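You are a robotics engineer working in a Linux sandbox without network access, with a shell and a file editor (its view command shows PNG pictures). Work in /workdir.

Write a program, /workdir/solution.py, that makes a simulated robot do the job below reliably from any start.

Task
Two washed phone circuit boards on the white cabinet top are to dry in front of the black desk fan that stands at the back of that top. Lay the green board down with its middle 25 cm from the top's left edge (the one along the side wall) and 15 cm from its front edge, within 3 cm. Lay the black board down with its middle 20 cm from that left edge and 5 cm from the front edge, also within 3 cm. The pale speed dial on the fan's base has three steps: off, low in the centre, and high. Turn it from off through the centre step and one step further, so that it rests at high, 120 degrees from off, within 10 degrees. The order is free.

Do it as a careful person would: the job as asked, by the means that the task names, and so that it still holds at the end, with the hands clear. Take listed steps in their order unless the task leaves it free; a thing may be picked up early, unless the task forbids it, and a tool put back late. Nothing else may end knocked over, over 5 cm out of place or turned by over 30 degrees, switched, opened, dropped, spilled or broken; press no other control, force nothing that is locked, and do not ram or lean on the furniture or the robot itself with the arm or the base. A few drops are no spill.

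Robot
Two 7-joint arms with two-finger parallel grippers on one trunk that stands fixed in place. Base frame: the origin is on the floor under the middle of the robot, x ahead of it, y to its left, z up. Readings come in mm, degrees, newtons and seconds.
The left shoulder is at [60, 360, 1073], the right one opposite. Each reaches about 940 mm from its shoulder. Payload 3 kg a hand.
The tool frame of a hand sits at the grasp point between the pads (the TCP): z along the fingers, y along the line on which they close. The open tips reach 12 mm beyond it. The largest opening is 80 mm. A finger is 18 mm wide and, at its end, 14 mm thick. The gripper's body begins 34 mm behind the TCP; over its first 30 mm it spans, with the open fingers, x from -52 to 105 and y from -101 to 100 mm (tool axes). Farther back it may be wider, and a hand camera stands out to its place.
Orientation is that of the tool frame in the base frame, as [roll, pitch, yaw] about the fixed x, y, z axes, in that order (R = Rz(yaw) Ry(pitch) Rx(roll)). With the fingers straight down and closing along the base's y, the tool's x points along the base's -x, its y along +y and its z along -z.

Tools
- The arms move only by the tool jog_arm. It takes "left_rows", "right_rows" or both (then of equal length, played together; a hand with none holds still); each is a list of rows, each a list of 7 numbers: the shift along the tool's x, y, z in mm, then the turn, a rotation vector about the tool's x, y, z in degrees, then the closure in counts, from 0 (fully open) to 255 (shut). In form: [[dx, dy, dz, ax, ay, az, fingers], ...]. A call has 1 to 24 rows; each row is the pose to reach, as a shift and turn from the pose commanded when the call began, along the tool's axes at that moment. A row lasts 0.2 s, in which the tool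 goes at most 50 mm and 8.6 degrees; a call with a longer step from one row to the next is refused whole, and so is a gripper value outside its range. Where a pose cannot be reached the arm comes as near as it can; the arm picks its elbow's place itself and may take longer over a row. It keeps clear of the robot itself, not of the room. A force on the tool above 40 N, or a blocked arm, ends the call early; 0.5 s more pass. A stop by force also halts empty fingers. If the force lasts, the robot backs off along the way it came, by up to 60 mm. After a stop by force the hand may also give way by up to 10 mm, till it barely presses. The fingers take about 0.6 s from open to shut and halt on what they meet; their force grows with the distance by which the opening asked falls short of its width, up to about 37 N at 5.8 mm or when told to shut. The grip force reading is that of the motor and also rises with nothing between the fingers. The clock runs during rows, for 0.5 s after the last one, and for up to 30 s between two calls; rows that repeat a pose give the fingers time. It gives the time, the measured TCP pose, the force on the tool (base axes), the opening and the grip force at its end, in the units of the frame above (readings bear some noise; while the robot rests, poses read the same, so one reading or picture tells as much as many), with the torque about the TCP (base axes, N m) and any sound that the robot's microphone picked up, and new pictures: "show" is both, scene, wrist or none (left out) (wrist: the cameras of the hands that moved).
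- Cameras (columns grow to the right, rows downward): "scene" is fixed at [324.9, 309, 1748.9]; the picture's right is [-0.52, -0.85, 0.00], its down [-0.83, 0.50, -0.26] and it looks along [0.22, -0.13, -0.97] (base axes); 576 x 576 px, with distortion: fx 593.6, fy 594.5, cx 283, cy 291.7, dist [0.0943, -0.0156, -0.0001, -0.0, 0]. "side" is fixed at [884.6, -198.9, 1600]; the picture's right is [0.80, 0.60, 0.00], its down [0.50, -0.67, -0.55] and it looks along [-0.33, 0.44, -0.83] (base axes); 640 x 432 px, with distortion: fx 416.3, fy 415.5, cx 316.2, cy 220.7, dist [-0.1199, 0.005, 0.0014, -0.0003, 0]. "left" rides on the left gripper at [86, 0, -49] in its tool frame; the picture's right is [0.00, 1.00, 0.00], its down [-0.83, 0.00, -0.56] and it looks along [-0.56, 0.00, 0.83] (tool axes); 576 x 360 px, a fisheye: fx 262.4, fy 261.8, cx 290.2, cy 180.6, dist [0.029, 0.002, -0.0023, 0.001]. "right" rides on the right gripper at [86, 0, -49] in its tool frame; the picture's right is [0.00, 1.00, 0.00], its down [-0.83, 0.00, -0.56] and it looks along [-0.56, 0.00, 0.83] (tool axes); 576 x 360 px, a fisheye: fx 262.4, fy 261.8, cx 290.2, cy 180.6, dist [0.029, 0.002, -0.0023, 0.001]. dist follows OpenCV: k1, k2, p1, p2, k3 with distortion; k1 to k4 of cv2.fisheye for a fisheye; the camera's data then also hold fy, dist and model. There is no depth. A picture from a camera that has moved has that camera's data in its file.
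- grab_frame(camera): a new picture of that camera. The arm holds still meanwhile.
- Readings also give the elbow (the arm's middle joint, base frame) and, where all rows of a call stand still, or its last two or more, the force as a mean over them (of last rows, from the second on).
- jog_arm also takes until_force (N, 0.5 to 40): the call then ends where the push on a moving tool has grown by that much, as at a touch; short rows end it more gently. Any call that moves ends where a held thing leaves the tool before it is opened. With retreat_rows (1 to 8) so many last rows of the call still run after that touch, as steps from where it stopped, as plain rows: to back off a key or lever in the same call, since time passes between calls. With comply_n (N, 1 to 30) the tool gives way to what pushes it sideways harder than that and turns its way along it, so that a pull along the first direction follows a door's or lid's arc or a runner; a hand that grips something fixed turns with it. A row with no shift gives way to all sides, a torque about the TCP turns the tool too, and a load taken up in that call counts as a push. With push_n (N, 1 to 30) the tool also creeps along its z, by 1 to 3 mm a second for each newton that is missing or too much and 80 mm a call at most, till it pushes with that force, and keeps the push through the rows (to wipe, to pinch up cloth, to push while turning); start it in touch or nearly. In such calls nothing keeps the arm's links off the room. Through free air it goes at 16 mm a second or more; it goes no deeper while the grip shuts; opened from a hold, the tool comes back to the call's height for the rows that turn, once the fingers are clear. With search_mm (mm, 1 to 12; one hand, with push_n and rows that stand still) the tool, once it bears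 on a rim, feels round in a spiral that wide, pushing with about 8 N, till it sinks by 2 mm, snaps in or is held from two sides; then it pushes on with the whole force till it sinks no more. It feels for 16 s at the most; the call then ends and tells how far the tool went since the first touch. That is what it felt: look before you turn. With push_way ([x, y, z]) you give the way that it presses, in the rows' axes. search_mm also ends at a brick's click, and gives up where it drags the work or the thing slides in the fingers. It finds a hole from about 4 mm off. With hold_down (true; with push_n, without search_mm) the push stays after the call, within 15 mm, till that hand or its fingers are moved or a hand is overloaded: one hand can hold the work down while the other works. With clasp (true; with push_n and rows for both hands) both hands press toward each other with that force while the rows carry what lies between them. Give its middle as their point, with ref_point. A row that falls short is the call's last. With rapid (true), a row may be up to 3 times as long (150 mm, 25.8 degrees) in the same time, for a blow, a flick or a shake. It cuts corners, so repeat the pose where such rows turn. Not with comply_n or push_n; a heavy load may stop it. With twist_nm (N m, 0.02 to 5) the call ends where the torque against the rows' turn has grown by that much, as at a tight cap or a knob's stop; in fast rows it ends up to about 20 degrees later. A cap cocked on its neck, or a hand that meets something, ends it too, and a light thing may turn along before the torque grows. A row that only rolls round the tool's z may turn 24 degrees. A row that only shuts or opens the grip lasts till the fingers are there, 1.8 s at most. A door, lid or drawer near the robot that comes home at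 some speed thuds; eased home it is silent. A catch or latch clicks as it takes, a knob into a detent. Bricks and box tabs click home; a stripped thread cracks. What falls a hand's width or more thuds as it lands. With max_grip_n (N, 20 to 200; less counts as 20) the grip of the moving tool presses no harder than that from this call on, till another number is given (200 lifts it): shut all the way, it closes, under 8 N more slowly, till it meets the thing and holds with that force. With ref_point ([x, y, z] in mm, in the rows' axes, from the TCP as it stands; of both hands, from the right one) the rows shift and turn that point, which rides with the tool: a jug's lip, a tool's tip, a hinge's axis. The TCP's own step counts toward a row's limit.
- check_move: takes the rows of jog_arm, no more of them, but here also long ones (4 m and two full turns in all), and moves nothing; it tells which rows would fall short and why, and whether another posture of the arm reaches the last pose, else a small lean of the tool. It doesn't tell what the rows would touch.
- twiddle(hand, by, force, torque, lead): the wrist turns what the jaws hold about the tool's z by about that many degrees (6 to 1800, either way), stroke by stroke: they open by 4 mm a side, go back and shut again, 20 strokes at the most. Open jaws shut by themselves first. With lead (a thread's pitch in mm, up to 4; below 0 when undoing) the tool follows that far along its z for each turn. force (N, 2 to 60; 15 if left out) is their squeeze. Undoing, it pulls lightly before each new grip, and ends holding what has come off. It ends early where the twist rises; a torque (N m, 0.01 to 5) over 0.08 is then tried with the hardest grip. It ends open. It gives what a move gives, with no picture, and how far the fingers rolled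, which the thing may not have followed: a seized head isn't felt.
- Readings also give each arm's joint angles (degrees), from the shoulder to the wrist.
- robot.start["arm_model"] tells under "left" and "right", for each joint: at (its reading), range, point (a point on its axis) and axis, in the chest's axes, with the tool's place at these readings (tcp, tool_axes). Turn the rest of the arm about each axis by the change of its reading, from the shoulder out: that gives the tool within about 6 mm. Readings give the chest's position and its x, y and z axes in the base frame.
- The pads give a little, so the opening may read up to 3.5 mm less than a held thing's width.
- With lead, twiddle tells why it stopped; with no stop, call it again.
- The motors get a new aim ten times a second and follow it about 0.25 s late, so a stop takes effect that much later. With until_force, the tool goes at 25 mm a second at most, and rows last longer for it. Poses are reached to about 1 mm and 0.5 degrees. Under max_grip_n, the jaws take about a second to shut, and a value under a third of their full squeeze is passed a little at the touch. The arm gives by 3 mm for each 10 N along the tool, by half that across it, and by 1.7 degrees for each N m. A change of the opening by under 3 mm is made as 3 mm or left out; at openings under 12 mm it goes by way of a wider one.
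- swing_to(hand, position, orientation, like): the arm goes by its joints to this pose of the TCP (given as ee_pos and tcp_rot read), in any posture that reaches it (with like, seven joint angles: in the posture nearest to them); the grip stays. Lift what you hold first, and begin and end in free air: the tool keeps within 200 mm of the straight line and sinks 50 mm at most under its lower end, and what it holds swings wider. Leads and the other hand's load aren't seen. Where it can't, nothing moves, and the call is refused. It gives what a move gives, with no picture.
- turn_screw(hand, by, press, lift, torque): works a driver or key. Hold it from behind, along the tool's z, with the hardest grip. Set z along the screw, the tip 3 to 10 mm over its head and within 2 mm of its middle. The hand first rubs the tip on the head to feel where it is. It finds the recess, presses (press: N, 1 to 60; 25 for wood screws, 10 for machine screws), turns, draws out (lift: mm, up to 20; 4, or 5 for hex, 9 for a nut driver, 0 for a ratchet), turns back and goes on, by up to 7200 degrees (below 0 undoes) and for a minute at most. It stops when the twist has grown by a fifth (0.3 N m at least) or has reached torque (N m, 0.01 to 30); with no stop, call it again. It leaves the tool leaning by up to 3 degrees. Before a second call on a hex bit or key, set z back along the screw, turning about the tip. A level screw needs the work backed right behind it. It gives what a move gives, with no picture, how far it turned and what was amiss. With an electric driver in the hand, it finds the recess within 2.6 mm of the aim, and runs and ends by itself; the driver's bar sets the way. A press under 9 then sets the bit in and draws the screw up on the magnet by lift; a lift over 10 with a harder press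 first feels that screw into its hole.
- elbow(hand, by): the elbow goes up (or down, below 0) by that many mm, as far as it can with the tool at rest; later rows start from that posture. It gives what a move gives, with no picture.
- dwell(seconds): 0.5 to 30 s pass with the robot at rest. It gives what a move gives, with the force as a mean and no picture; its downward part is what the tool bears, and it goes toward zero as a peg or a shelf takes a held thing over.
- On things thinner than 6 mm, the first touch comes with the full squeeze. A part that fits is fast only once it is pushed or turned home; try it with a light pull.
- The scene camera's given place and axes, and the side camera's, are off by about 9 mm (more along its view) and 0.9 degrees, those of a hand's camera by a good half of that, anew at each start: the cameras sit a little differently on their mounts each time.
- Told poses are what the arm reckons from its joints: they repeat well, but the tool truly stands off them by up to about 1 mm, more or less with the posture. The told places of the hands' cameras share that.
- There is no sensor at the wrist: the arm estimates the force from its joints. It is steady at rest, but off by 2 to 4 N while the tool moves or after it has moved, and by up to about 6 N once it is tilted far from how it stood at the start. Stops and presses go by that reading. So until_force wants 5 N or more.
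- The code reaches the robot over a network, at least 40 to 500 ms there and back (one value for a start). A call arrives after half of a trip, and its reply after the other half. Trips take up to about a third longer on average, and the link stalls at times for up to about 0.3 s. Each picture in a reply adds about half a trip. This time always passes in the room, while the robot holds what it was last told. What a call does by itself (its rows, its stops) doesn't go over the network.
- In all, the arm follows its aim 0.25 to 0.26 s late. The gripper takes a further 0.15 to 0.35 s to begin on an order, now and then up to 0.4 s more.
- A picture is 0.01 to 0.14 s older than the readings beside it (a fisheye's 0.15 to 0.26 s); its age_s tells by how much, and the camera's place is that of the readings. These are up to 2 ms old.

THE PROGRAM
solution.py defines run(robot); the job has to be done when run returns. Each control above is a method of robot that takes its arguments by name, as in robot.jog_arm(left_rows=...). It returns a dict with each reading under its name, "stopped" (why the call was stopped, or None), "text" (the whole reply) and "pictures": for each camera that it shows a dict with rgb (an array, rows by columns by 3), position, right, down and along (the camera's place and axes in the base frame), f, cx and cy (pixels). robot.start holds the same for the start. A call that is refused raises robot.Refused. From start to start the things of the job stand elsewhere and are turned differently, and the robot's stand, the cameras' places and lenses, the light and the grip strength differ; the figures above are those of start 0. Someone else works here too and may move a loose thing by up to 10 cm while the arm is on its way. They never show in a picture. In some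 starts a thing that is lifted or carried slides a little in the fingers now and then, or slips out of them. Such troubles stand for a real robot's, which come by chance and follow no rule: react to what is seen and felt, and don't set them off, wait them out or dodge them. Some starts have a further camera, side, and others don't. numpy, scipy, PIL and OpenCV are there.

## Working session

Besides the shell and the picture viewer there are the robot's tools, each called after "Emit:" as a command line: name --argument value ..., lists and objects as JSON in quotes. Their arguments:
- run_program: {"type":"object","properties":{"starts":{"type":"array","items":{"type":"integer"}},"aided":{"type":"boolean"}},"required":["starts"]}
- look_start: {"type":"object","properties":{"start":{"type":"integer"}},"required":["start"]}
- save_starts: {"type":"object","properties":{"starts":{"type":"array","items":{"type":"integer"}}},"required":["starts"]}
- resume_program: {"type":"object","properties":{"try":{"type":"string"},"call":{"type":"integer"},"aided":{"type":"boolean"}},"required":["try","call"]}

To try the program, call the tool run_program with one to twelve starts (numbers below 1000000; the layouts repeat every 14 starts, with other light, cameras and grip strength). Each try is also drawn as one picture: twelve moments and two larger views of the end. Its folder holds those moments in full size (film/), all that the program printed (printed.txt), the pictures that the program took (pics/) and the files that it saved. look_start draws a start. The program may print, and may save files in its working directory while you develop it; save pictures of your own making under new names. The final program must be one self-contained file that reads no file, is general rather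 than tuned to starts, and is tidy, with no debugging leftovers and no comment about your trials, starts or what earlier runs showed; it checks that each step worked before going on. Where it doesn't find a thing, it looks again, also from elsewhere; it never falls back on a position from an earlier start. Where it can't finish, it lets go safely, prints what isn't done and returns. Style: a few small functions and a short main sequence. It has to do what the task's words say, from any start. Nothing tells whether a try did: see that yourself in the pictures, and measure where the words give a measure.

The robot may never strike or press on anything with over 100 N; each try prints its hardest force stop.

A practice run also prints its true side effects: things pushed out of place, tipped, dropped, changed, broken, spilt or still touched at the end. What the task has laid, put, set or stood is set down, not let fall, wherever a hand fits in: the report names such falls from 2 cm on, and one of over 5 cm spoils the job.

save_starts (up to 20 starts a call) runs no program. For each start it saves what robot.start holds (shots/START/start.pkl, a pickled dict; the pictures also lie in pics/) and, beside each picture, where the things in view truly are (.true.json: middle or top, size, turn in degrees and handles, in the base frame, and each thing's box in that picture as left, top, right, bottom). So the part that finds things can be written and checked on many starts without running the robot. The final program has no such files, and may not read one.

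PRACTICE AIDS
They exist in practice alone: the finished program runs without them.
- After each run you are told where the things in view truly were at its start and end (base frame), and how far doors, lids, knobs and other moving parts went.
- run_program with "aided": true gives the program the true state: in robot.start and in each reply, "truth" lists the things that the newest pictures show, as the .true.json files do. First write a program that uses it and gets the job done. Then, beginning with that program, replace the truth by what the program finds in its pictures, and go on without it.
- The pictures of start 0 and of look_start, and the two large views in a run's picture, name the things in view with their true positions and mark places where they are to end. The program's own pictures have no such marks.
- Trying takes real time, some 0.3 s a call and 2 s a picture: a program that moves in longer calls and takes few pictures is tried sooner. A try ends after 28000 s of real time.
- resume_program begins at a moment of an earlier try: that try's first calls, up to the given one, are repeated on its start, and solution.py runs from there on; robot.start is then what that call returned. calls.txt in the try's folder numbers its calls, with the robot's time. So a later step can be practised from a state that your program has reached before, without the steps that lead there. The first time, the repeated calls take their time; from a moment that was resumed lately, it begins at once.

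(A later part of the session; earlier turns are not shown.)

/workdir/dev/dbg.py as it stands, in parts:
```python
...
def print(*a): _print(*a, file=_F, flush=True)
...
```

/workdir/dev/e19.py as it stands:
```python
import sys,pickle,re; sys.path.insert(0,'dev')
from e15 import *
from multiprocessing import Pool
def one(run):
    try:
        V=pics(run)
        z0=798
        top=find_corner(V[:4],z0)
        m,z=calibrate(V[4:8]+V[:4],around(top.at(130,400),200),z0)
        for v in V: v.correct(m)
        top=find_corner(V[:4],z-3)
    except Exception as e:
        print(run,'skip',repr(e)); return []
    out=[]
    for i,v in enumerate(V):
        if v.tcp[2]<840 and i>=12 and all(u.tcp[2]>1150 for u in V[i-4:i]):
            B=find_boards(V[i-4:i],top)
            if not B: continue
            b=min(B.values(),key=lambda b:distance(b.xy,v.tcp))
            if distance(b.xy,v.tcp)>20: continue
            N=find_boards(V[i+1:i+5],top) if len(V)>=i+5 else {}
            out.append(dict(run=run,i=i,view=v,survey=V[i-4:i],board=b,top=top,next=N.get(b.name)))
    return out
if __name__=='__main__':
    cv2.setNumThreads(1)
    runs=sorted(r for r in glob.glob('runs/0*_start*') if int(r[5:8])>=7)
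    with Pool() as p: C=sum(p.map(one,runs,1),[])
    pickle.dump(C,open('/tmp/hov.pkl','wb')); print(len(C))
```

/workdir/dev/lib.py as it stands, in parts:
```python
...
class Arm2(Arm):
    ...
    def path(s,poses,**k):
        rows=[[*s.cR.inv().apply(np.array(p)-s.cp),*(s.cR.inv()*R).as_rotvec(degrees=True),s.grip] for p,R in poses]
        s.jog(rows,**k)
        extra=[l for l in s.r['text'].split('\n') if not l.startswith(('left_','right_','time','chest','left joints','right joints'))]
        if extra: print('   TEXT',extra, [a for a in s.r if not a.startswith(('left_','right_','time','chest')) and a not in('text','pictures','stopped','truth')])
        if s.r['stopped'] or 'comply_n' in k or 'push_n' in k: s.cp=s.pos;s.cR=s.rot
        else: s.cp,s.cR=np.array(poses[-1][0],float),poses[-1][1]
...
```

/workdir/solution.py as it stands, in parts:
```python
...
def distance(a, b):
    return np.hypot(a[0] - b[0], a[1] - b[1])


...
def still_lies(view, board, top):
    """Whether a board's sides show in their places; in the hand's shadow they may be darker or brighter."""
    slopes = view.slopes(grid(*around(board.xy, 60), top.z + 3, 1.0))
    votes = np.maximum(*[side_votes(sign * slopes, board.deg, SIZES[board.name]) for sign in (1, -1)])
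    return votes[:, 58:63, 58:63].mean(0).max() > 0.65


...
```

Emit:
run_program --starts '[48,49,50,51,52,53,54]'

```text
start 48: the program ran to its end; ended at 278 s after 142 calls; force stops 0; side effects: none; picture: runs/022_start48/film.png
truly, at the start (base frame, mm): water-damaged green board middle [662.0, 131.0, 802.0], turned 178.0 degrees; spares cabinet top top [600.0, 190.0, 800.0], turned -90.0 degrees; water-damaged black board middle [540.0, 101.0, 802.0], turned 26.0 degrees; desk fan speed dial middle [787.0, 353.0, 847.0], turned to 0.0 degrees (shut 0.0, open 120.0); spray bottle trigger middle [567.0, 484.0, 1025.0], turned to -0.0 degrees (shut 0.0, open 20.0); flux remover spray middle [580.0, 450.0, 935.0], turned -70.0 degrees; clear beaker middle [545.0, -95.0, 853.0], turned -90.0 degrees; antistatic brush middle [468.0, -1.0, 804.0], turned -86.0 degrees; grey tool pot middle [650.0, -110.0, 840.0], turned -90.0 degrees; bath start key middle [679.0, -26.0, 850.0], slid to -0.0 (shut 0.0, open 2.0); bath lid middle [758.0, 0.0, 915.0], turned to -0.0 degrees (shut 0.0, open 105.0); blue opening pick middle [538.0, -215.0, 750.0], turned -81.0 degrees; ultrasonic bath middle [752.0, 0.0, 855.0], turned -90.0 degrees; blue opening pick middle [579.0, -214.0, 750.0], turned -100.0 degrees; desk fan vanes middle [815.0, 360.0, 1065.0], turned to 0.0 degrees (shut 0.0, open 180.0); blue opening pick middle [619.0, -214.0, 750.0], turned -95.0 degrees
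truly, at the end (base frame, mm): water-damaged green board middle [594.0, 285.0, 802.0], turned 145.0 degrees; spares cabinet top top [600.0, 190.0, 800.0], turned -90.0 degrees; water-damaged black board middle [495.0, 335.0, 802.0], turned 24.0 degrees; desk fan speed dial middle [787.0, 353.0, 847.0], turned to 120.0 degrees (shut 0.0, open 120.0); spray bottle trigger middle [567.0, 484.0, 1025.0], turned to -0.0 degrees (shut 0.0, open 20.0); desk fan vanes middle [815.0, 360.0, 1065.0], turned to 243549.3 degrees (shut 0.0, open 180.0); bath lid middle [758.0, 0.0, 915.0], turned to -0.0 degrees (shut 0.0, open 105.0); warmer switch middle [537.0, -436.0, 783.0], slid to -0.0 (shut 0.0, open 16.0); clear beaker middle [545.0, -95.0, 853.0], turned -90.0 degrees; bath start key middle [679.0, -26.0, 850.0], slid to -0.0 (shut 0.0, open 2.0); antistatic brush middle [468.0, -1.0, 804.0], turned -86.0 degrees; screen warmer middle [620.0, -370.0, 785.0], turned -90.0 degrees; flux remover spray middle [580.0, 450.0, 935.0], turned -70.0 degrees; blue opening pick middle [538.0, -215.0, 750.0], turned -81.0 degrees
truly, parts that move: desk fan speed dial turns from 0 (shut) to 120 (open) degrees: 0 at the start, 0 to 120 on the way, 120 at the end; spray bottle trigger turns from 0 (shut) to 20 (open) degrees: -0 at the start, -0 to -0 on the way, -0 at the end; bath start key slides from 0 (shut) to 2 (open) mm: -0 at the start, -0 to -0 on the way, -0 at the end; bath lid turns from 0 (shut) to 105 (open) degrees: -0 at the start, -0 to -0 on the way, -0 at the end; desk fan vanes turns from 0 (shut) to 180 (open) degrees: 0 at the start, 0 to 243549 on the way, 243549 at the end; warmer switch slides from 0 (shut) to 16 (open) mm: -0 at the start, -0 to -0 on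 the way, -0 at the end; dial turns from 0 (shut) to 355 (open) degrees: 0 at the start, 0 to 0 on the way, 0 at the end; batteries drawer slides from 0 (shut) to 340 (open) mm: 0 at the start, 0 to 0 on the way, 0 at the end
Both boards are laid and the dial is at high.

start 49: the program ran to its end; ended at 342 s after 155 calls; force stops 0; side effects: none; picture: runs/022_start49/film.png
truly, at the start (base frame, mm): water-damaged green board middle [648.0, 173.0, 802.0], turned -94.0 degrees; spares cabinet top top [600.0, 190.0, 800.0], turned -90.0 degrees; water-damaged black board middle [544.0, 136.0, 802.0], turned 175.0 degrees; desk fan speed dial middle [787.0, 353.0, 847.0], turned to 0.0 degrees (shut 0.0, open 120.0); spray bottle trigger middle [567.0, 484.0, 1025.0], turned to -0.0 degrees (shut 0.0, open 20.0); flux remover spray middle [580.0, 450.0, 935.0], turned -70.0 degrees; clear beaker middle [545.0, -95.0, 853.0], turned -90.0 degrees; antistatic brush middle [468.0, -1.0, 804.0], turned -86.0 degrees; grey tool pot middle [650.0, -110.0, 840.0], turned -90.0 degrees; bath start key middle [679.0, -26.0, 850.0], slid to -0.0 (shut 0.0, open 2.0); bath lid middle [758.0, 0.0, 915.0], turned to -0.0 degrees (shut 0.0, open 105.0); blue opening pick middle [538.0, -215.0, 750.0], turned -81.0 degrees; ultrasonic bath middle [752.0, 0.0, 855.0], turned -90.0 degrees; blue opening pick middle [579.0, -214.0, 750.0], turned -100.0 degrees; desk fan vanes middle [815.0, 360.0, 1065.0], turned to 0.0 degrees (shut 0.0, open 180.0); blue opening pick middle [619.0, -214.0, 750.0], turned -95.0 degrees
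truly, at the end (base frame, mm): water-damaged green board middle [596.0, 282.0, 802.0], turned 55.0 degrees; spares cabinet top top [600.0, 190.0, 800.0], turned -90.0 degrees; water-damaged black board middle [499.0, 332.0, 802.0], turned -165.0 degrees; desk fan speed dial middle [787.0, 353.0, 847.0], turned to 120.0 degrees (shut 0.0, open 120.0); spray bottle trigger middle [567.0, 484.0, 1025.0], turned to -0.0 degrees (shut 0.0, open 20.0); desk fan vanes middle [815.0, 360.0, 1065.0], turned to 255416.9 degrees (shut 0.0, open 180.0); bath lid middle [758.0, 0.0, 915.0], turned to -0.0 degrees (shut 0.0, open 105.0); warmer switch middle [537.0, -436.0, 783.0], slid to -0.0 (shut 0.0, open 16.0); clear beaker middle [545.0, -95.0, 853.0], turned -90.0 degrees; bath start key middle [679.0, -26.0, 850.0], slid to -0.0 (shut 0.0, open 2.0); antistatic brush middle [468.0, -1.0, 804.0], turned -86.0 degrees; screen warmer middle [620.0, -370.0, 785.0], turned -90.0 degrees; blue opening pick middle [538.0, -215.0, 750.0], turned -81.0 degrees; flux remover spray middle [580.0, 450.0, 935.0], turned -70.0 degrees
truly, parts that move: desk fan speed dial turns from 0 (shut) to 120 (open) degrees: 0 at the start, 0 to 120 on the way, 120 at the end; spray bottle trigger turns from 0 (shut) to 20 (open) degrees: -0 at the start, -0 to -0 on the way, -0 at the end; bath start key slides from 0 (shut) to 2 (open) mm: -0 at the start, -0 to -0 on the way, -0 at the end; bath lid turns from 0 (shut) to 105 (open) degrees: -0 at the start, -0 to -0 on the way, -0 at the end; desk fan vanes turns from 0 (shut) to 180 (open) degrees: 0 at the start, 0 to 255417 on the way, 255417 at the end; warmer switch slides from 0 (shut) to 16 (open) mm: -0 at the start, -0 to -0 on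 the way, -0 at the end; batteries drawer slides from 0 (shut) to 340 (open) mm: 0 at the start, 0 to 0 on the way, 0 at the end; dial turns from 0 (shut) to 355 (open) degrees: 0 at the start, 0 to 0 on the way, 0 at the end
Looking again: the black board is no longer where it was.
Both boards are laid and the dial is at high.

start 50: the program ran to its end; ended at 386 s after 181 calls; force stops 0; side effects: none; picture: runs/022_start50/film.png
truly, at the start (base frame, mm): water-damaged green board middle [686.0, 110.0, 802.0], turned 20.0 degrees; spares cabinet top top [650.0, 190.0, 800.0], turned -90.0 degrees; water-damaged black board middle [549.0, 132.0, 802.0], turned -60.0 degrees; desk fan speed dial middle [837.0, 353.0, 847.0], turned to 0.0 degrees (shut 0.0, open 120.0); spray bottle trigger middle [618.0, 484.0, 1025.0], turned to -0.0 degrees (shut 0.0, open 20.0); clear beaker middle [595.0, -95.0, 853.0], turned -90.0 degrees; antistatic brush middle [518.0, -1.0, 804.0], turned -86.0 degrees; flux remover spray middle [630.0, 450.0, 935.0], turned -70.0 degrees; bath start key middle [729.0, -26.0, 850.0], slid to -0.0 (shut 0.0, open 2.0); grey tool pot middle [700.0, -110.0, 840.0], turned -90.0 degrees; bath lid middle [808.0, 0.0, 915.0], turned to -0.0 degrees (shut 0.0, open 105.0); ultrasonic bath middle [802.0, 0.0, 855.0], turned -90.0 degrees; blue opening pick middle [588.0, -215.0, 750.0], turned -81.0 degrees; blue opening pick middle [629.0, -214.0, 750.0], turned -100.0 degrees; blue opening pick middle [669.0, -214.0, 750.0], turned -95.0 degrees; batteries drawer middle [664.0, 8.0, 677.0], slid to 0.0 (shut 0.0, open 340.0)
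truly, at the end (base frame, mm): water-damaged green board middle [648.0, 286.0, 802.0], turned 145.0 degrees; spares cabinet top top [650.0, 190.0, 800.0], turned -90.0 degrees; water-damaged black board middle [545.0, 334.0, 802.0], turned 14.0 degrees; desk fan speed dial middle [837.0, 353.0, 847.0], turned to 120.0 degrees (shut 0.0, open 120.0); spray bottle trigger middle [618.0, 484.0, 1025.0], turned to -0.0 degrees (shut 0.0, open 20.0); desk fan vanes middle [864.0, 360.0, 1065.0], turned to 247218.4 degrees (shut 0.0, open 180.0); bath lid middle [808.0, 0.0, 915.0], turned to -0.0 degrees (shut 0.0, open 105.0); bath start key middle [729.0, -26.0, 850.0], slid to -0.0 (shut 0.0, open 2.0); clear beaker middle [595.0, -95.0, 853.0], turned -90.0 degrees; antistatic brush middle [518.0, -1.0, 804.0], turned -86.0 degrees; warmer switch middle [587.0, -436.0, 783.0], slid to -0.0 (shut 0.0, open 16.0); flux remover spray middle [630.0, 450.0, 935.0], turned -70.0 degrees
truly, parts that move: desk fan speed dial turns from 0 (shut) to 120 (open) degrees: 0 at the start, 0 to 120 on the way, 120 at the end; spray bottle trigger turns from 0 (shut) to 20 (open) degrees: -0 at the start, -0 to -0 on the way, -0 at the end; bath start key slides from 0 (shut) to 2 (open) mm: -0 at the start, -0 to -0 on the way, -0 at the end; bath lid turns from 0 (shut) to 105 (open) degrees: -0 at the start, -0 to -0 on the way, -0 at the end; batteries drawer slides from 0 (shut) to 340 (open) mm: 0 at the start, 0 to 0 on the way, 0 at the end; warmer switch slides from 0 (shut) to 16 (open) mm: -0 at the start, -0 to -0 on the way, -0 at the end; desk fan vanes turns from 0 (shut) to 180 (open) degrees: 0 at the start, 0 to 247218 on the way, 247218 at the end; dial turns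 from 0 (shut) to 355 (open) degrees: 0 at the start, 0 to 0 on the way, 0 at the end
Looking again: stopped in row 4 (left hand): the held thing left the tool; the commanded pose is now the measured one.
Looking again: the black board is no longer where it was.
Both boards are laid and the dial is at high.

start 51: the program ran to its end; ended at 275 s after 140 calls; force stops 0; side effects: none; picture: runs/022_start51/film.png
truly, at the start (base frame, mm): water-damaged green board middle [607.0, 75.0, 802.0], turned 114.0 degrees; spares cabinet top top [600.0, 190.0, 800.0], turned -90.0 degrees; water-damaged black board middle [502.0, 112.0, 802.0], turned -145.0 degrees; desk fan speed dial middle [787.0, 353.0, 847.0], turned to 0.0 degrees (shut 0.0, open 120.0); bath lid middle [758.0, 0.0, 915.0], turned to -0.0 degrees (shut 0.0, open 105.0); bath start key middle [679.0, -26.0, 850.0], slid to -0.0 (shut 0.0, open 2.0); ultrasonic bath middle [752.0, 0.0, 855.0], turned -90.0 degrees; spray bottle trigger middle [568.0, 484.0, 1025.0], turned to -0.0 degrees (shut 0.0, open 20.0); grey tool pot middle [650.0, -110.0, 840.0], turned -90.0 degrees; clear beaker middle [545.0, -95.0, 853.0], turned -90.0 degrees; flux remover spray middle [580.0, 450.0, 935.0], turned -70.0 degrees; antistatic brush middle [468.0, -1.0, 804.0], turned -86.0 degrees; yellow microfibre cloth middle [774.0, 182.0, 801.0], its own corners [[701.0, 252.0, 804.0], [705.0, 115.0, 801.0], [842.0, 114.0, 804.0], [839.0, 252.0, 801.0]], 100% lying open; dial middle [900.0, 165.0, 848.0], turned to 0.0 degrees (shut 0.0, open 355.0); bath cleaning tablet middle [917.0, 67.0, 807.0], turned -90.0 degrees; batteries drawer middle [614.0, 8.0, 677.0], slid to 0.0 (shut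 0.0, open 340.0)
truly, at the end (base frame, mm): water-damaged green board middle [597.0, 281.0, 802.0], turned 135.0 degrees; spares cabinet top top [600.0, 190.0, 800.0], turned -90.0 degrees; water-damaged black board middle [495.0, 332.0, 802.0], turned -145.0 degrees; desk fan speed dial middle [787.0, 353.0, 847.0], turned to 120.0 degrees (shut 0.0, open 120.0); spray bottle trigger middle [568.0, 484.0, 1025.0], turned to -0.0 degrees (shut 0.0, open 20.0); desk fan vanes middle [815.0, 360.0, 1065.0], turned to 259398.8 degrees (shut 0.0, open 180.0); bath lid middle [758.0, 0.0, 915.0], turned to -0.0 degrees (shut 0.0, open 105.0); warmer switch middle [537.0, -436.0, 783.0], slid to -0.0 (shut 0.0, open 16.0); clear beaker middle [545.0, -95.0, 853.0], turned -90.0 degrees; bath start key middle [679.0, -26.0, 850.0], slid to -0.0 (shut 0.0, open 2.0); antistatic brush middle [468.0, -1.0, 804.0], turned -86.0 degrees; screen warmer middle [620.0, -370.0, 785.0], turned -90.0 degrees; blue opening pick middle [538.0, -215.0, 750.0], turned -81.0 degrees; flux remover spray middle [580.0, 450.0, 935.0], turned -70.0 degrees; ultrasonic bath middle [752.0, 0.0, 855.0], turned -90.0 degrees
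truly, parts that move: desk fan speed dial turns from 0 (shut) to 120 (open) degrees: 0 at the start, 0 to 120 on the way, 120 at the end; bath lid turns from 0 (shut) to 105 (open) degrees: -0 at the start, -0 to -0 on the way, -0 at the end; bath start key slides from 0 (shut) to 2 (open) mm: -0 at the start, -0 to -0 on the way, -0 at the end; spray bottle trigger turns from 0 (shut) to 20 (open) degrees: -0 at the start, -0 to -0 on the way, -0 at the end; dial turns from 0 (shut) to 355 (open) degrees: 0 at the start, 0 to 0 on the way, 0 at the end; batteries drawer slides from 0 (shut) to 340 (open) mm: 0 at the start, 0 to 0 on the way, 0 at the end; warmer switch slides from 0 (shut) to 16 (open) mm: -0 at the start, -0 to -0 on the way, -0 at the end; desk fan vanes turns from 0 (shut) to 180 (open) degrees: 0 at the start, 0 to 259399 on the way, 259399 at the end
Both boards are laid and the dial is at high.

start 52: the program ran to its end; ended at 369 s after 164 calls; force stops 0; side effects: none; picture: runs/022_start52/film.png
truly, at the start (base frame, mm): water-damaged green board middle [653.0, 126.0, 802.0], turned 56.0 degrees; spares cabinet top top [600.0, 190.0, 800.0], turned -90.0 degrees; water-damaged black board middle [555.0, 129.0, 802.0], turned 55.0 degrees; desk fan speed dial middle [787.0, 353.0, 847.0], turned to 0.0 degrees (shut 0.0, open 120.0); spray bottle trigger middle [567.0, 484.0, 1025.0], turned to -0.0 degrees (shut 0.0, open 20.0); clear beaker middle [545.0, -95.0, 853.0], turned -90.0 degrees; antistatic brush middle [468.0, -1.0, 804.0], turned -86.0 degrees; flux remover spray middle [580.0, 450.0, 935.0], turned -70.0 degrees; bath start key middle [679.0, -26.0, 850.0], slid to -0.0 (shut 0.0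, open 2.0); grey tool pot middle [650.0, -110.0, 840.0], turned -90.0 degrees; bath lid middle [758.0, 0.0, 915.0], turned to -0.0 degrees (shut 0.0, open 105.0); ultrasonic bath middle [752.0, 0.0, 855.0], turned -90.0 degrees; blue opening pick middle [538.0, -215.0, 750.0], turned -81.0 degrees; batteries drawer middle [614.0, 8.0, 677.0], slid to 0.0 (shut 0.0, open 340.0); blue opening pick middle [579.0, -214.0, 750.0], turned -100.0 degrees; blue opening pick middle [619.0, -214.0, 750.0], turned -95.0 degrees
truly, at the end (base frame, mm): water-damaged green board middle [596.0, 281.0, 802.0], turned 55.0 degrees; spares cabinet top top [600.0, 190.0, 800.0], turned -90.0 degrees; water-damaged black board middle [497.0, 333.0, 802.0], turned 105.0 degrees; desk fan speed dial middle [787.0, 353.0, 847.0], turned to 120.0 degrees (shut 0.0, open 120.0); spray bottle trigger middle [567.0, 484.0, 1025.0], turned to -0.0 degrees (shut 0.0, open 20.0); desk fan vanes middle [814.0, 360.0, 1065.0], turned to 291598.1 degrees (shut 0.0, open 180.0); bath lid middle [758.0, 0.0, 915.0], turned to -0.0 degrees (shut 0.0, open 105.0); warmer switch middle [537.0, -436.0, 783.0], slid to -0.0 (shut 0.0, open 16.0); clear beaker middle [545.0, -95.0, 853.0], turned -90.0 degrees; bath start key middle [679.0, -26.0, 850.0], slid to -0.0 (shut 0.0, open 2.0); antistatic brush middle [468.0, -1.0, 804.0], turned -86.0 degrees; screen warmer middle [620.0, -370.0, 785.0], turned -90.0 degrees; blue opening pick middle [538.0, -215.0, 750.0], turned -81.0 degrees; flux remover spray middle [580.0, 450.0, 935.0], turned -70.0 degrees
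truly, parts that move: desk fan speed dial turns from 0 (shut) to 120 (open) degrees: 0 at the start, 0 to 120 on the way, 120 at the end; spray bottle trigger turns from 0 (shut) to 20 (open) degrees: -0 at the start, -0 to -0 on the way, -0 at the end; bath start key slides from 0 (shut) to 2 (open) mm: -0 at the start, -0 to -0 on the way, -0 at the end; bath lid turns from 0 (shut) to 105 (open) degrees: -0 at the start, -0 to -0 on the way, -0 at the end; batteries drawer slides from 0 (shut) to 340 (open) mm: 0 at the start, 0 to 0 on the way, 0 at the end; warmer switch slides from 0 (shut) to 16 (open) mm: -0 at the start, -0 to -0 on the way, -0 at the end; desk fan vanes turns from 0 (shut) to 180 (open) degrees: 0 at the start, 0 to 291598 on the way, 291598 at the end; dial turns from 0 (shut) to 355 (open) degrees: 0 at the start, 0 to 0 on the way, 0 at the end
Looking again: stopped in row 3 (left hand): the held thing left the tool; the commanded pose is now the measured one.
Both boards are laid and the dial is at high.

start 53: the program ran to its end; ended at 395 s after 184 calls; force stops 0; side effects: none; picture: runs/022_start53/film.png
truly, at the start (base frame, mm): water-damaged green board middle [619.0, 120.0, 802.0], turned -90.0 degrees; spares cabinet top top [600.0, 190.0, 800.0], turned -90.0 degrees; water-damaged black board middle [549.0, 89.0, 802.0], turned 121.0 degrees; desk fan speed dial middle [787.0, 353.0, 847.0], turned to 0.0 degrees (shut 0.0, open 120.0); spray bottle trigger middle [567.0, 484.0, 1025.0], turned to -0.0 degrees (shut 0.0, open 20.0); bath start key middle [679.0, -26.0, 850.0], slid to -0.0 (shut 0.0, open 2.0); bath lid middle [758.0, 0.0, 915.0], turned to -0.0 degrees (shut 0.0,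 open 105.0); grey tool pot middle [650.0, -110.0, 840.0], turned -90.0 degrees; clear beaker middle [545.0, -95.0, 853.0], turned -90.0 degrees; flux remover spray middle [580.0, 450.0, 935.0], turned -70.0 degrees; ultrasonic bath middle [752.0, 0.0, 855.0], turned -90.0 degrees; antistatic brush middle [468.0, -1.0, 804.0], turned -86.0 degrees; blue opening pick middle [619.0, -214.0, 750.0], turned -95.0 degrees; blue opening pick middle [579.0, -214.0, 750.0], turned -100.0 degrees; blue opening pick middle [538.0, -215.0, 750.0], turned -81.0 degrees; batteries drawer middle [614.0, 8.0, 677.0], slid to 0.0 (shut 0.0, open 340.0)
truly, at the end (base frame, mm): water-damaged green board middle [598.0, 282.0, 802.0], turned -125.0 degrees; spares cabinet top top [600.0, 190.0, 800.0], turned -90.0 degrees; water-damaged black board middle [497.0, 332.0, 802.0], turned -165.0 degrees; desk fan speed dial middle [787.0, 353.0, 847.0], turned to 120.0 degrees (shut 0.0, open 120.0); spray bottle trigger middle [567.0, 484.0, 1025.0], turned to -0.0 degrees (shut 0.0, open 20.0); desk fan vanes middle [815.0, 360.0, 1065.0], turned to 259490.3 degrees (shut 0.0, open 180.0); bath lid middle [758.0, 0.0, 915.0], turned to -0.0 degrees (shut 0.0, open 105.0); warmer switch middle [537.0, -436.0, 783.0], slid to -0.0 (shut 0.0, open 16.0); bath start key middle [679.0, -26.0, 850.0], slid to -0.0 (shut 0.0, open 2.0); clear beaker middle [545.0, -95.0, 853.0], turned -90.0 degrees; antistatic brush middle [468.0, -1.0, 804.0], turned -86.0 degrees; screen warmer middle [620.0, -370.0, 785.0], turned -90.0 degrees; blue opening pick middle [538.0, -215.0, 750.0], turned -81.0 degrees; flux remover spray middle [580.0, 450.0, 935.0], turned -70.0 degrees; ultrasonic bath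 middle [752.0, 0.0, 855.0], turned -90.0 degrees
truly, parts that move: desk fan speed dial turns from 0 (shut) to 120 (open) degrees: 0 at the start, 0 to 120 on the way, 120 at the end; spray bottle trigger turns from 0 (shut) to 20 (open) degrees: -0 at the start, -0 to -0 on the way, -0 at the end; bath start key slides from 0 (shut) to 2 (open) mm: -0 at the start, -0 to -0 on the way, -0 at the end; bath lid turns from 0 (shut) to 105 (open) degrees: -0 at the start, -0 to -0 on the way, -0 at the end; batteries drawer slides from 0 (shut) to 340 (open) mm: 0 at the start, 0 to 0 on the way, 0 at the end; desk fan vanes turns from 0 (shut) to 180 (open) degrees: 0 at the start, 0 to 259490 on the way, 259490 at the end; warmer switch slides from 0 (shut) to 16 (open) mm: -0 at the start, -0 to -0 on the way, -0 at the end; dial turns from 0 (shut) to 355 (open) degrees: 0 at the start, 0 to 0 on the way, 0 at the end
Looking again: stopped in row 6 (left hand): the held thing left the tool; the commanded pose is now the measured one.
Looking again: stopped in row 5 (left hand): the held thing left the tool; the commanded pose is now the measured one.
Both boards are laid and the dial is at high.

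start 54: the program ran to its end; ended at 358 s after 155 calls; force stops 0; side effects: none; picture: runs/022_start54/film.png
truly, at the start (base frame, mm): water-damaged green board middle [660.0, 152.0, 802.0], turned 18.0 degrees; spares cabinet top top [600.0, 190.0, 800.0], turned -90.0 degrees; water-damaged black board middle [536.0, 145.0, 802.0], turned 173.0 degrees; desk fan speed dial middle [787.0, 353.0, 847.0], turned to 0.0 degrees (shut 0.0, open 120.0); bath lid middle [758.0, 0.0, 915.0], turned to -0.0 degrees (shut 0.0, open 105.0); spray bottle trigger middle [568.0, 484.0, 1025.0], turned to -0.0 degrees (shut 0.0, open 20.0); bath start key middle [679.0, -26.0, 850.0], slid to -0.0 (shut 0.0, open 2.0); flux remover spray middle [580.0, 450.0, 935.0], turned -70.0 degrees; clear beaker middle [545.0, -95.0, 853.0], turned -90.0 degrees; grey tool pot middle [650.0, -110.0, 840.0], turned -90.0 degrees; ultrasonic bath middle [752.0, 0.0, 855.0], turned -90.0 degrees; antistatic brush middle [468.0, -1.0, 804.0], turned -86.0 degrees; yellow microfibre cloth middle [774.0, 182.0, 801.0], its own corners [[701.0, 252.0, 804.0], [705.0, 115.0, 801.0], [842.0, 114.0, 804.0], [839.0, 252.0, 801.0]], 100% lying open; blue opening pick middle [579.0, -214.0, 750.0], turned -100.0 degrees; blue opening pick middle [619.0, -214.0, 750.0], turned -95.0 degrees; batteries drawer middle [614.0, 8.0, 677.0], slid to 0.0 (shut 0.0, open 340.0)
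truly, at the end (base frame, mm): water-damaged green board middle [595.0, 283.0, 802.0], turned 145.0 degrees; spares cabinet top top [600.0, 190.0, 800.0], turned -90.0 degrees; water-damaged black board middle [497.0, 334.0, 802.0], turned -145.0 degrees; desk fan speed dial middle [787.0, 353.0, 847.0], turned to 120.0 degrees (shut 0.0, open 120.0); spray bottle trigger middle [568.0, 484.0, 1025.0], turned to -0.0 degrees (shut 0.0, open 20.0); desk fan vanes middle [815.0, 360.0, 1065.0], turned to 290211.0 degrees (shut 0.0, open 180.0); bath lid middle [758.0, 0.0, 915.0], turned to -0.0 degrees (shut 0.0, open 105.0); warmer switch middle [537.0, -436.0, 783.0], slid to -0.0 (shut 0.0, open 16.0); clear beaker middle [545.0, -95.0, 853.0], turned -90.0 degrees; bath start key middle [679.0, -26.0, 850.0], slid to -0.0 (shut 0.0, open 2.0); antistatic brush middle [468.0, -1.0, 804.0], turned -86.0 degrees; screen warmer middle [620.0, -370.0, 785.0], turned -90.0 degrees; flux remover spray middle [580.0, 450.0, 935.0], turned -70.0 degrees; blue opening pick middle [538.0, -215.0, 750.0], turned -81.0 degrees
truly, parts that move: desk fan speed dial turns from 0 (shut) to 120 (open) degrees: 0 at the start, 0 to 120 on the way, 120 at the end; bath lid turns from 0 (shut) to 105 (open) degrees: -0 at the start, -0 to -0 on the way, -0 at the end; spray bottle trigger turns from 0 (shut) to 20 (open) degrees: -0 at the start, -0 to -0 on the way, -0 at the end; bath start key slides from 0 (shut) to 2 (open) mm: -0 at the start, -0 to -0 on the way, -0 at the end; batteries drawer slides from 0 (shut) to 340 (open) mm: 0 at the start, 0 to 0 on the way, 0 at the end; warmer switch slides from 0 (shut) to 16 (open) mm: -0 at the start, -0 to -0 on the way,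 -0 at the end; desk fan vanes turns from 0 (shut) to 180 (open) degrees: 0 at the start, 0 to 290211 on the way, 290211 at the end; dial turns from 0 (shut) to 355 (open) degrees: 0 at the start, 0 to 0 on the way, 0 at the end
Looking again: the black board is no longer where it was.
Both boards are laid and the dial is at high.
```

```bash
cd /workdir; cat > dev/e32.py <<'E'
import sys; sys.path.insert(0,'dev')
from e19 import *
cv2.setNumThreads(1)
with Pool(2) as p: C=sum(p.map(one,['runs/021_start44','runs/021_start46','runs/022_start49','runs/022_start50','runs/022_start54'],1),[])
for c in C:
    if not still_lies(c['view'],c['board'],c['top']): print(c['run'],c['board'].name,'moved by',round(distance(c['board'].xy,c['next'].xy)),'mm to',c['next'].xy.round())
E
timeout 500 python3 dev/e32.py; cmp solution.py runs/022_start54/solution.py && echo "final file = tested file"; grep -nE "open\(|truth|pickle|imwrite" solution.py; grep -il "leant" runs/02[12]_start*/*.txt
```

```text
runs/021_start44 green moved by 98 mm to [653. 239.]
runs/021_start46 black moved by 60 mm to [621. 189.]
runs/022_start49 black moved by 77 mm to [524.  60.]
runs/022_start50 black moved by 52 mm to [596. 287.]
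runs/022_start54 black moved by 99 mm to [568.  50.]
final file = tested file
```

View /workdir/runs/022_start53/film.png

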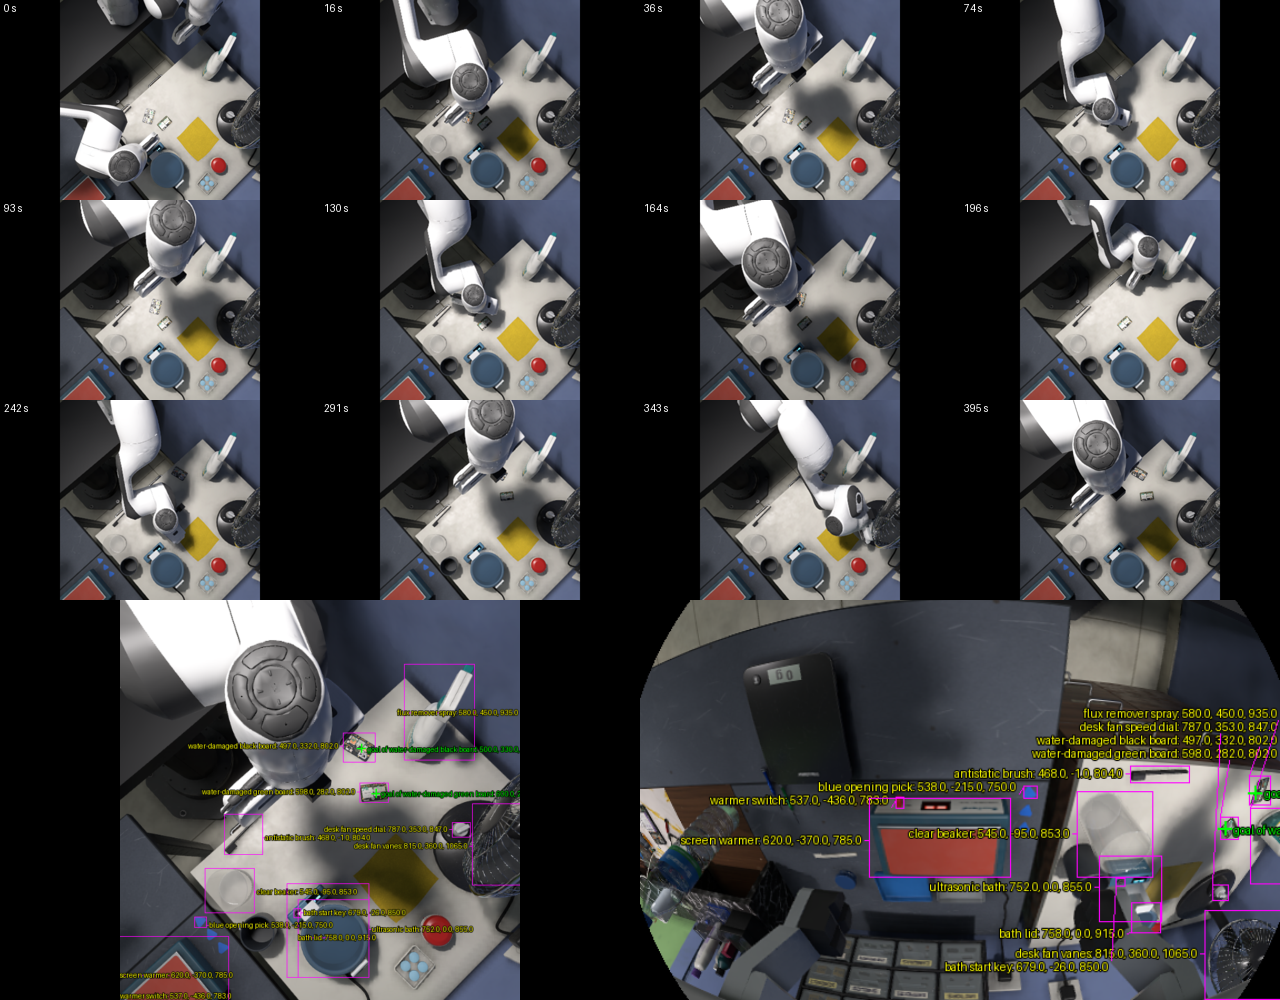

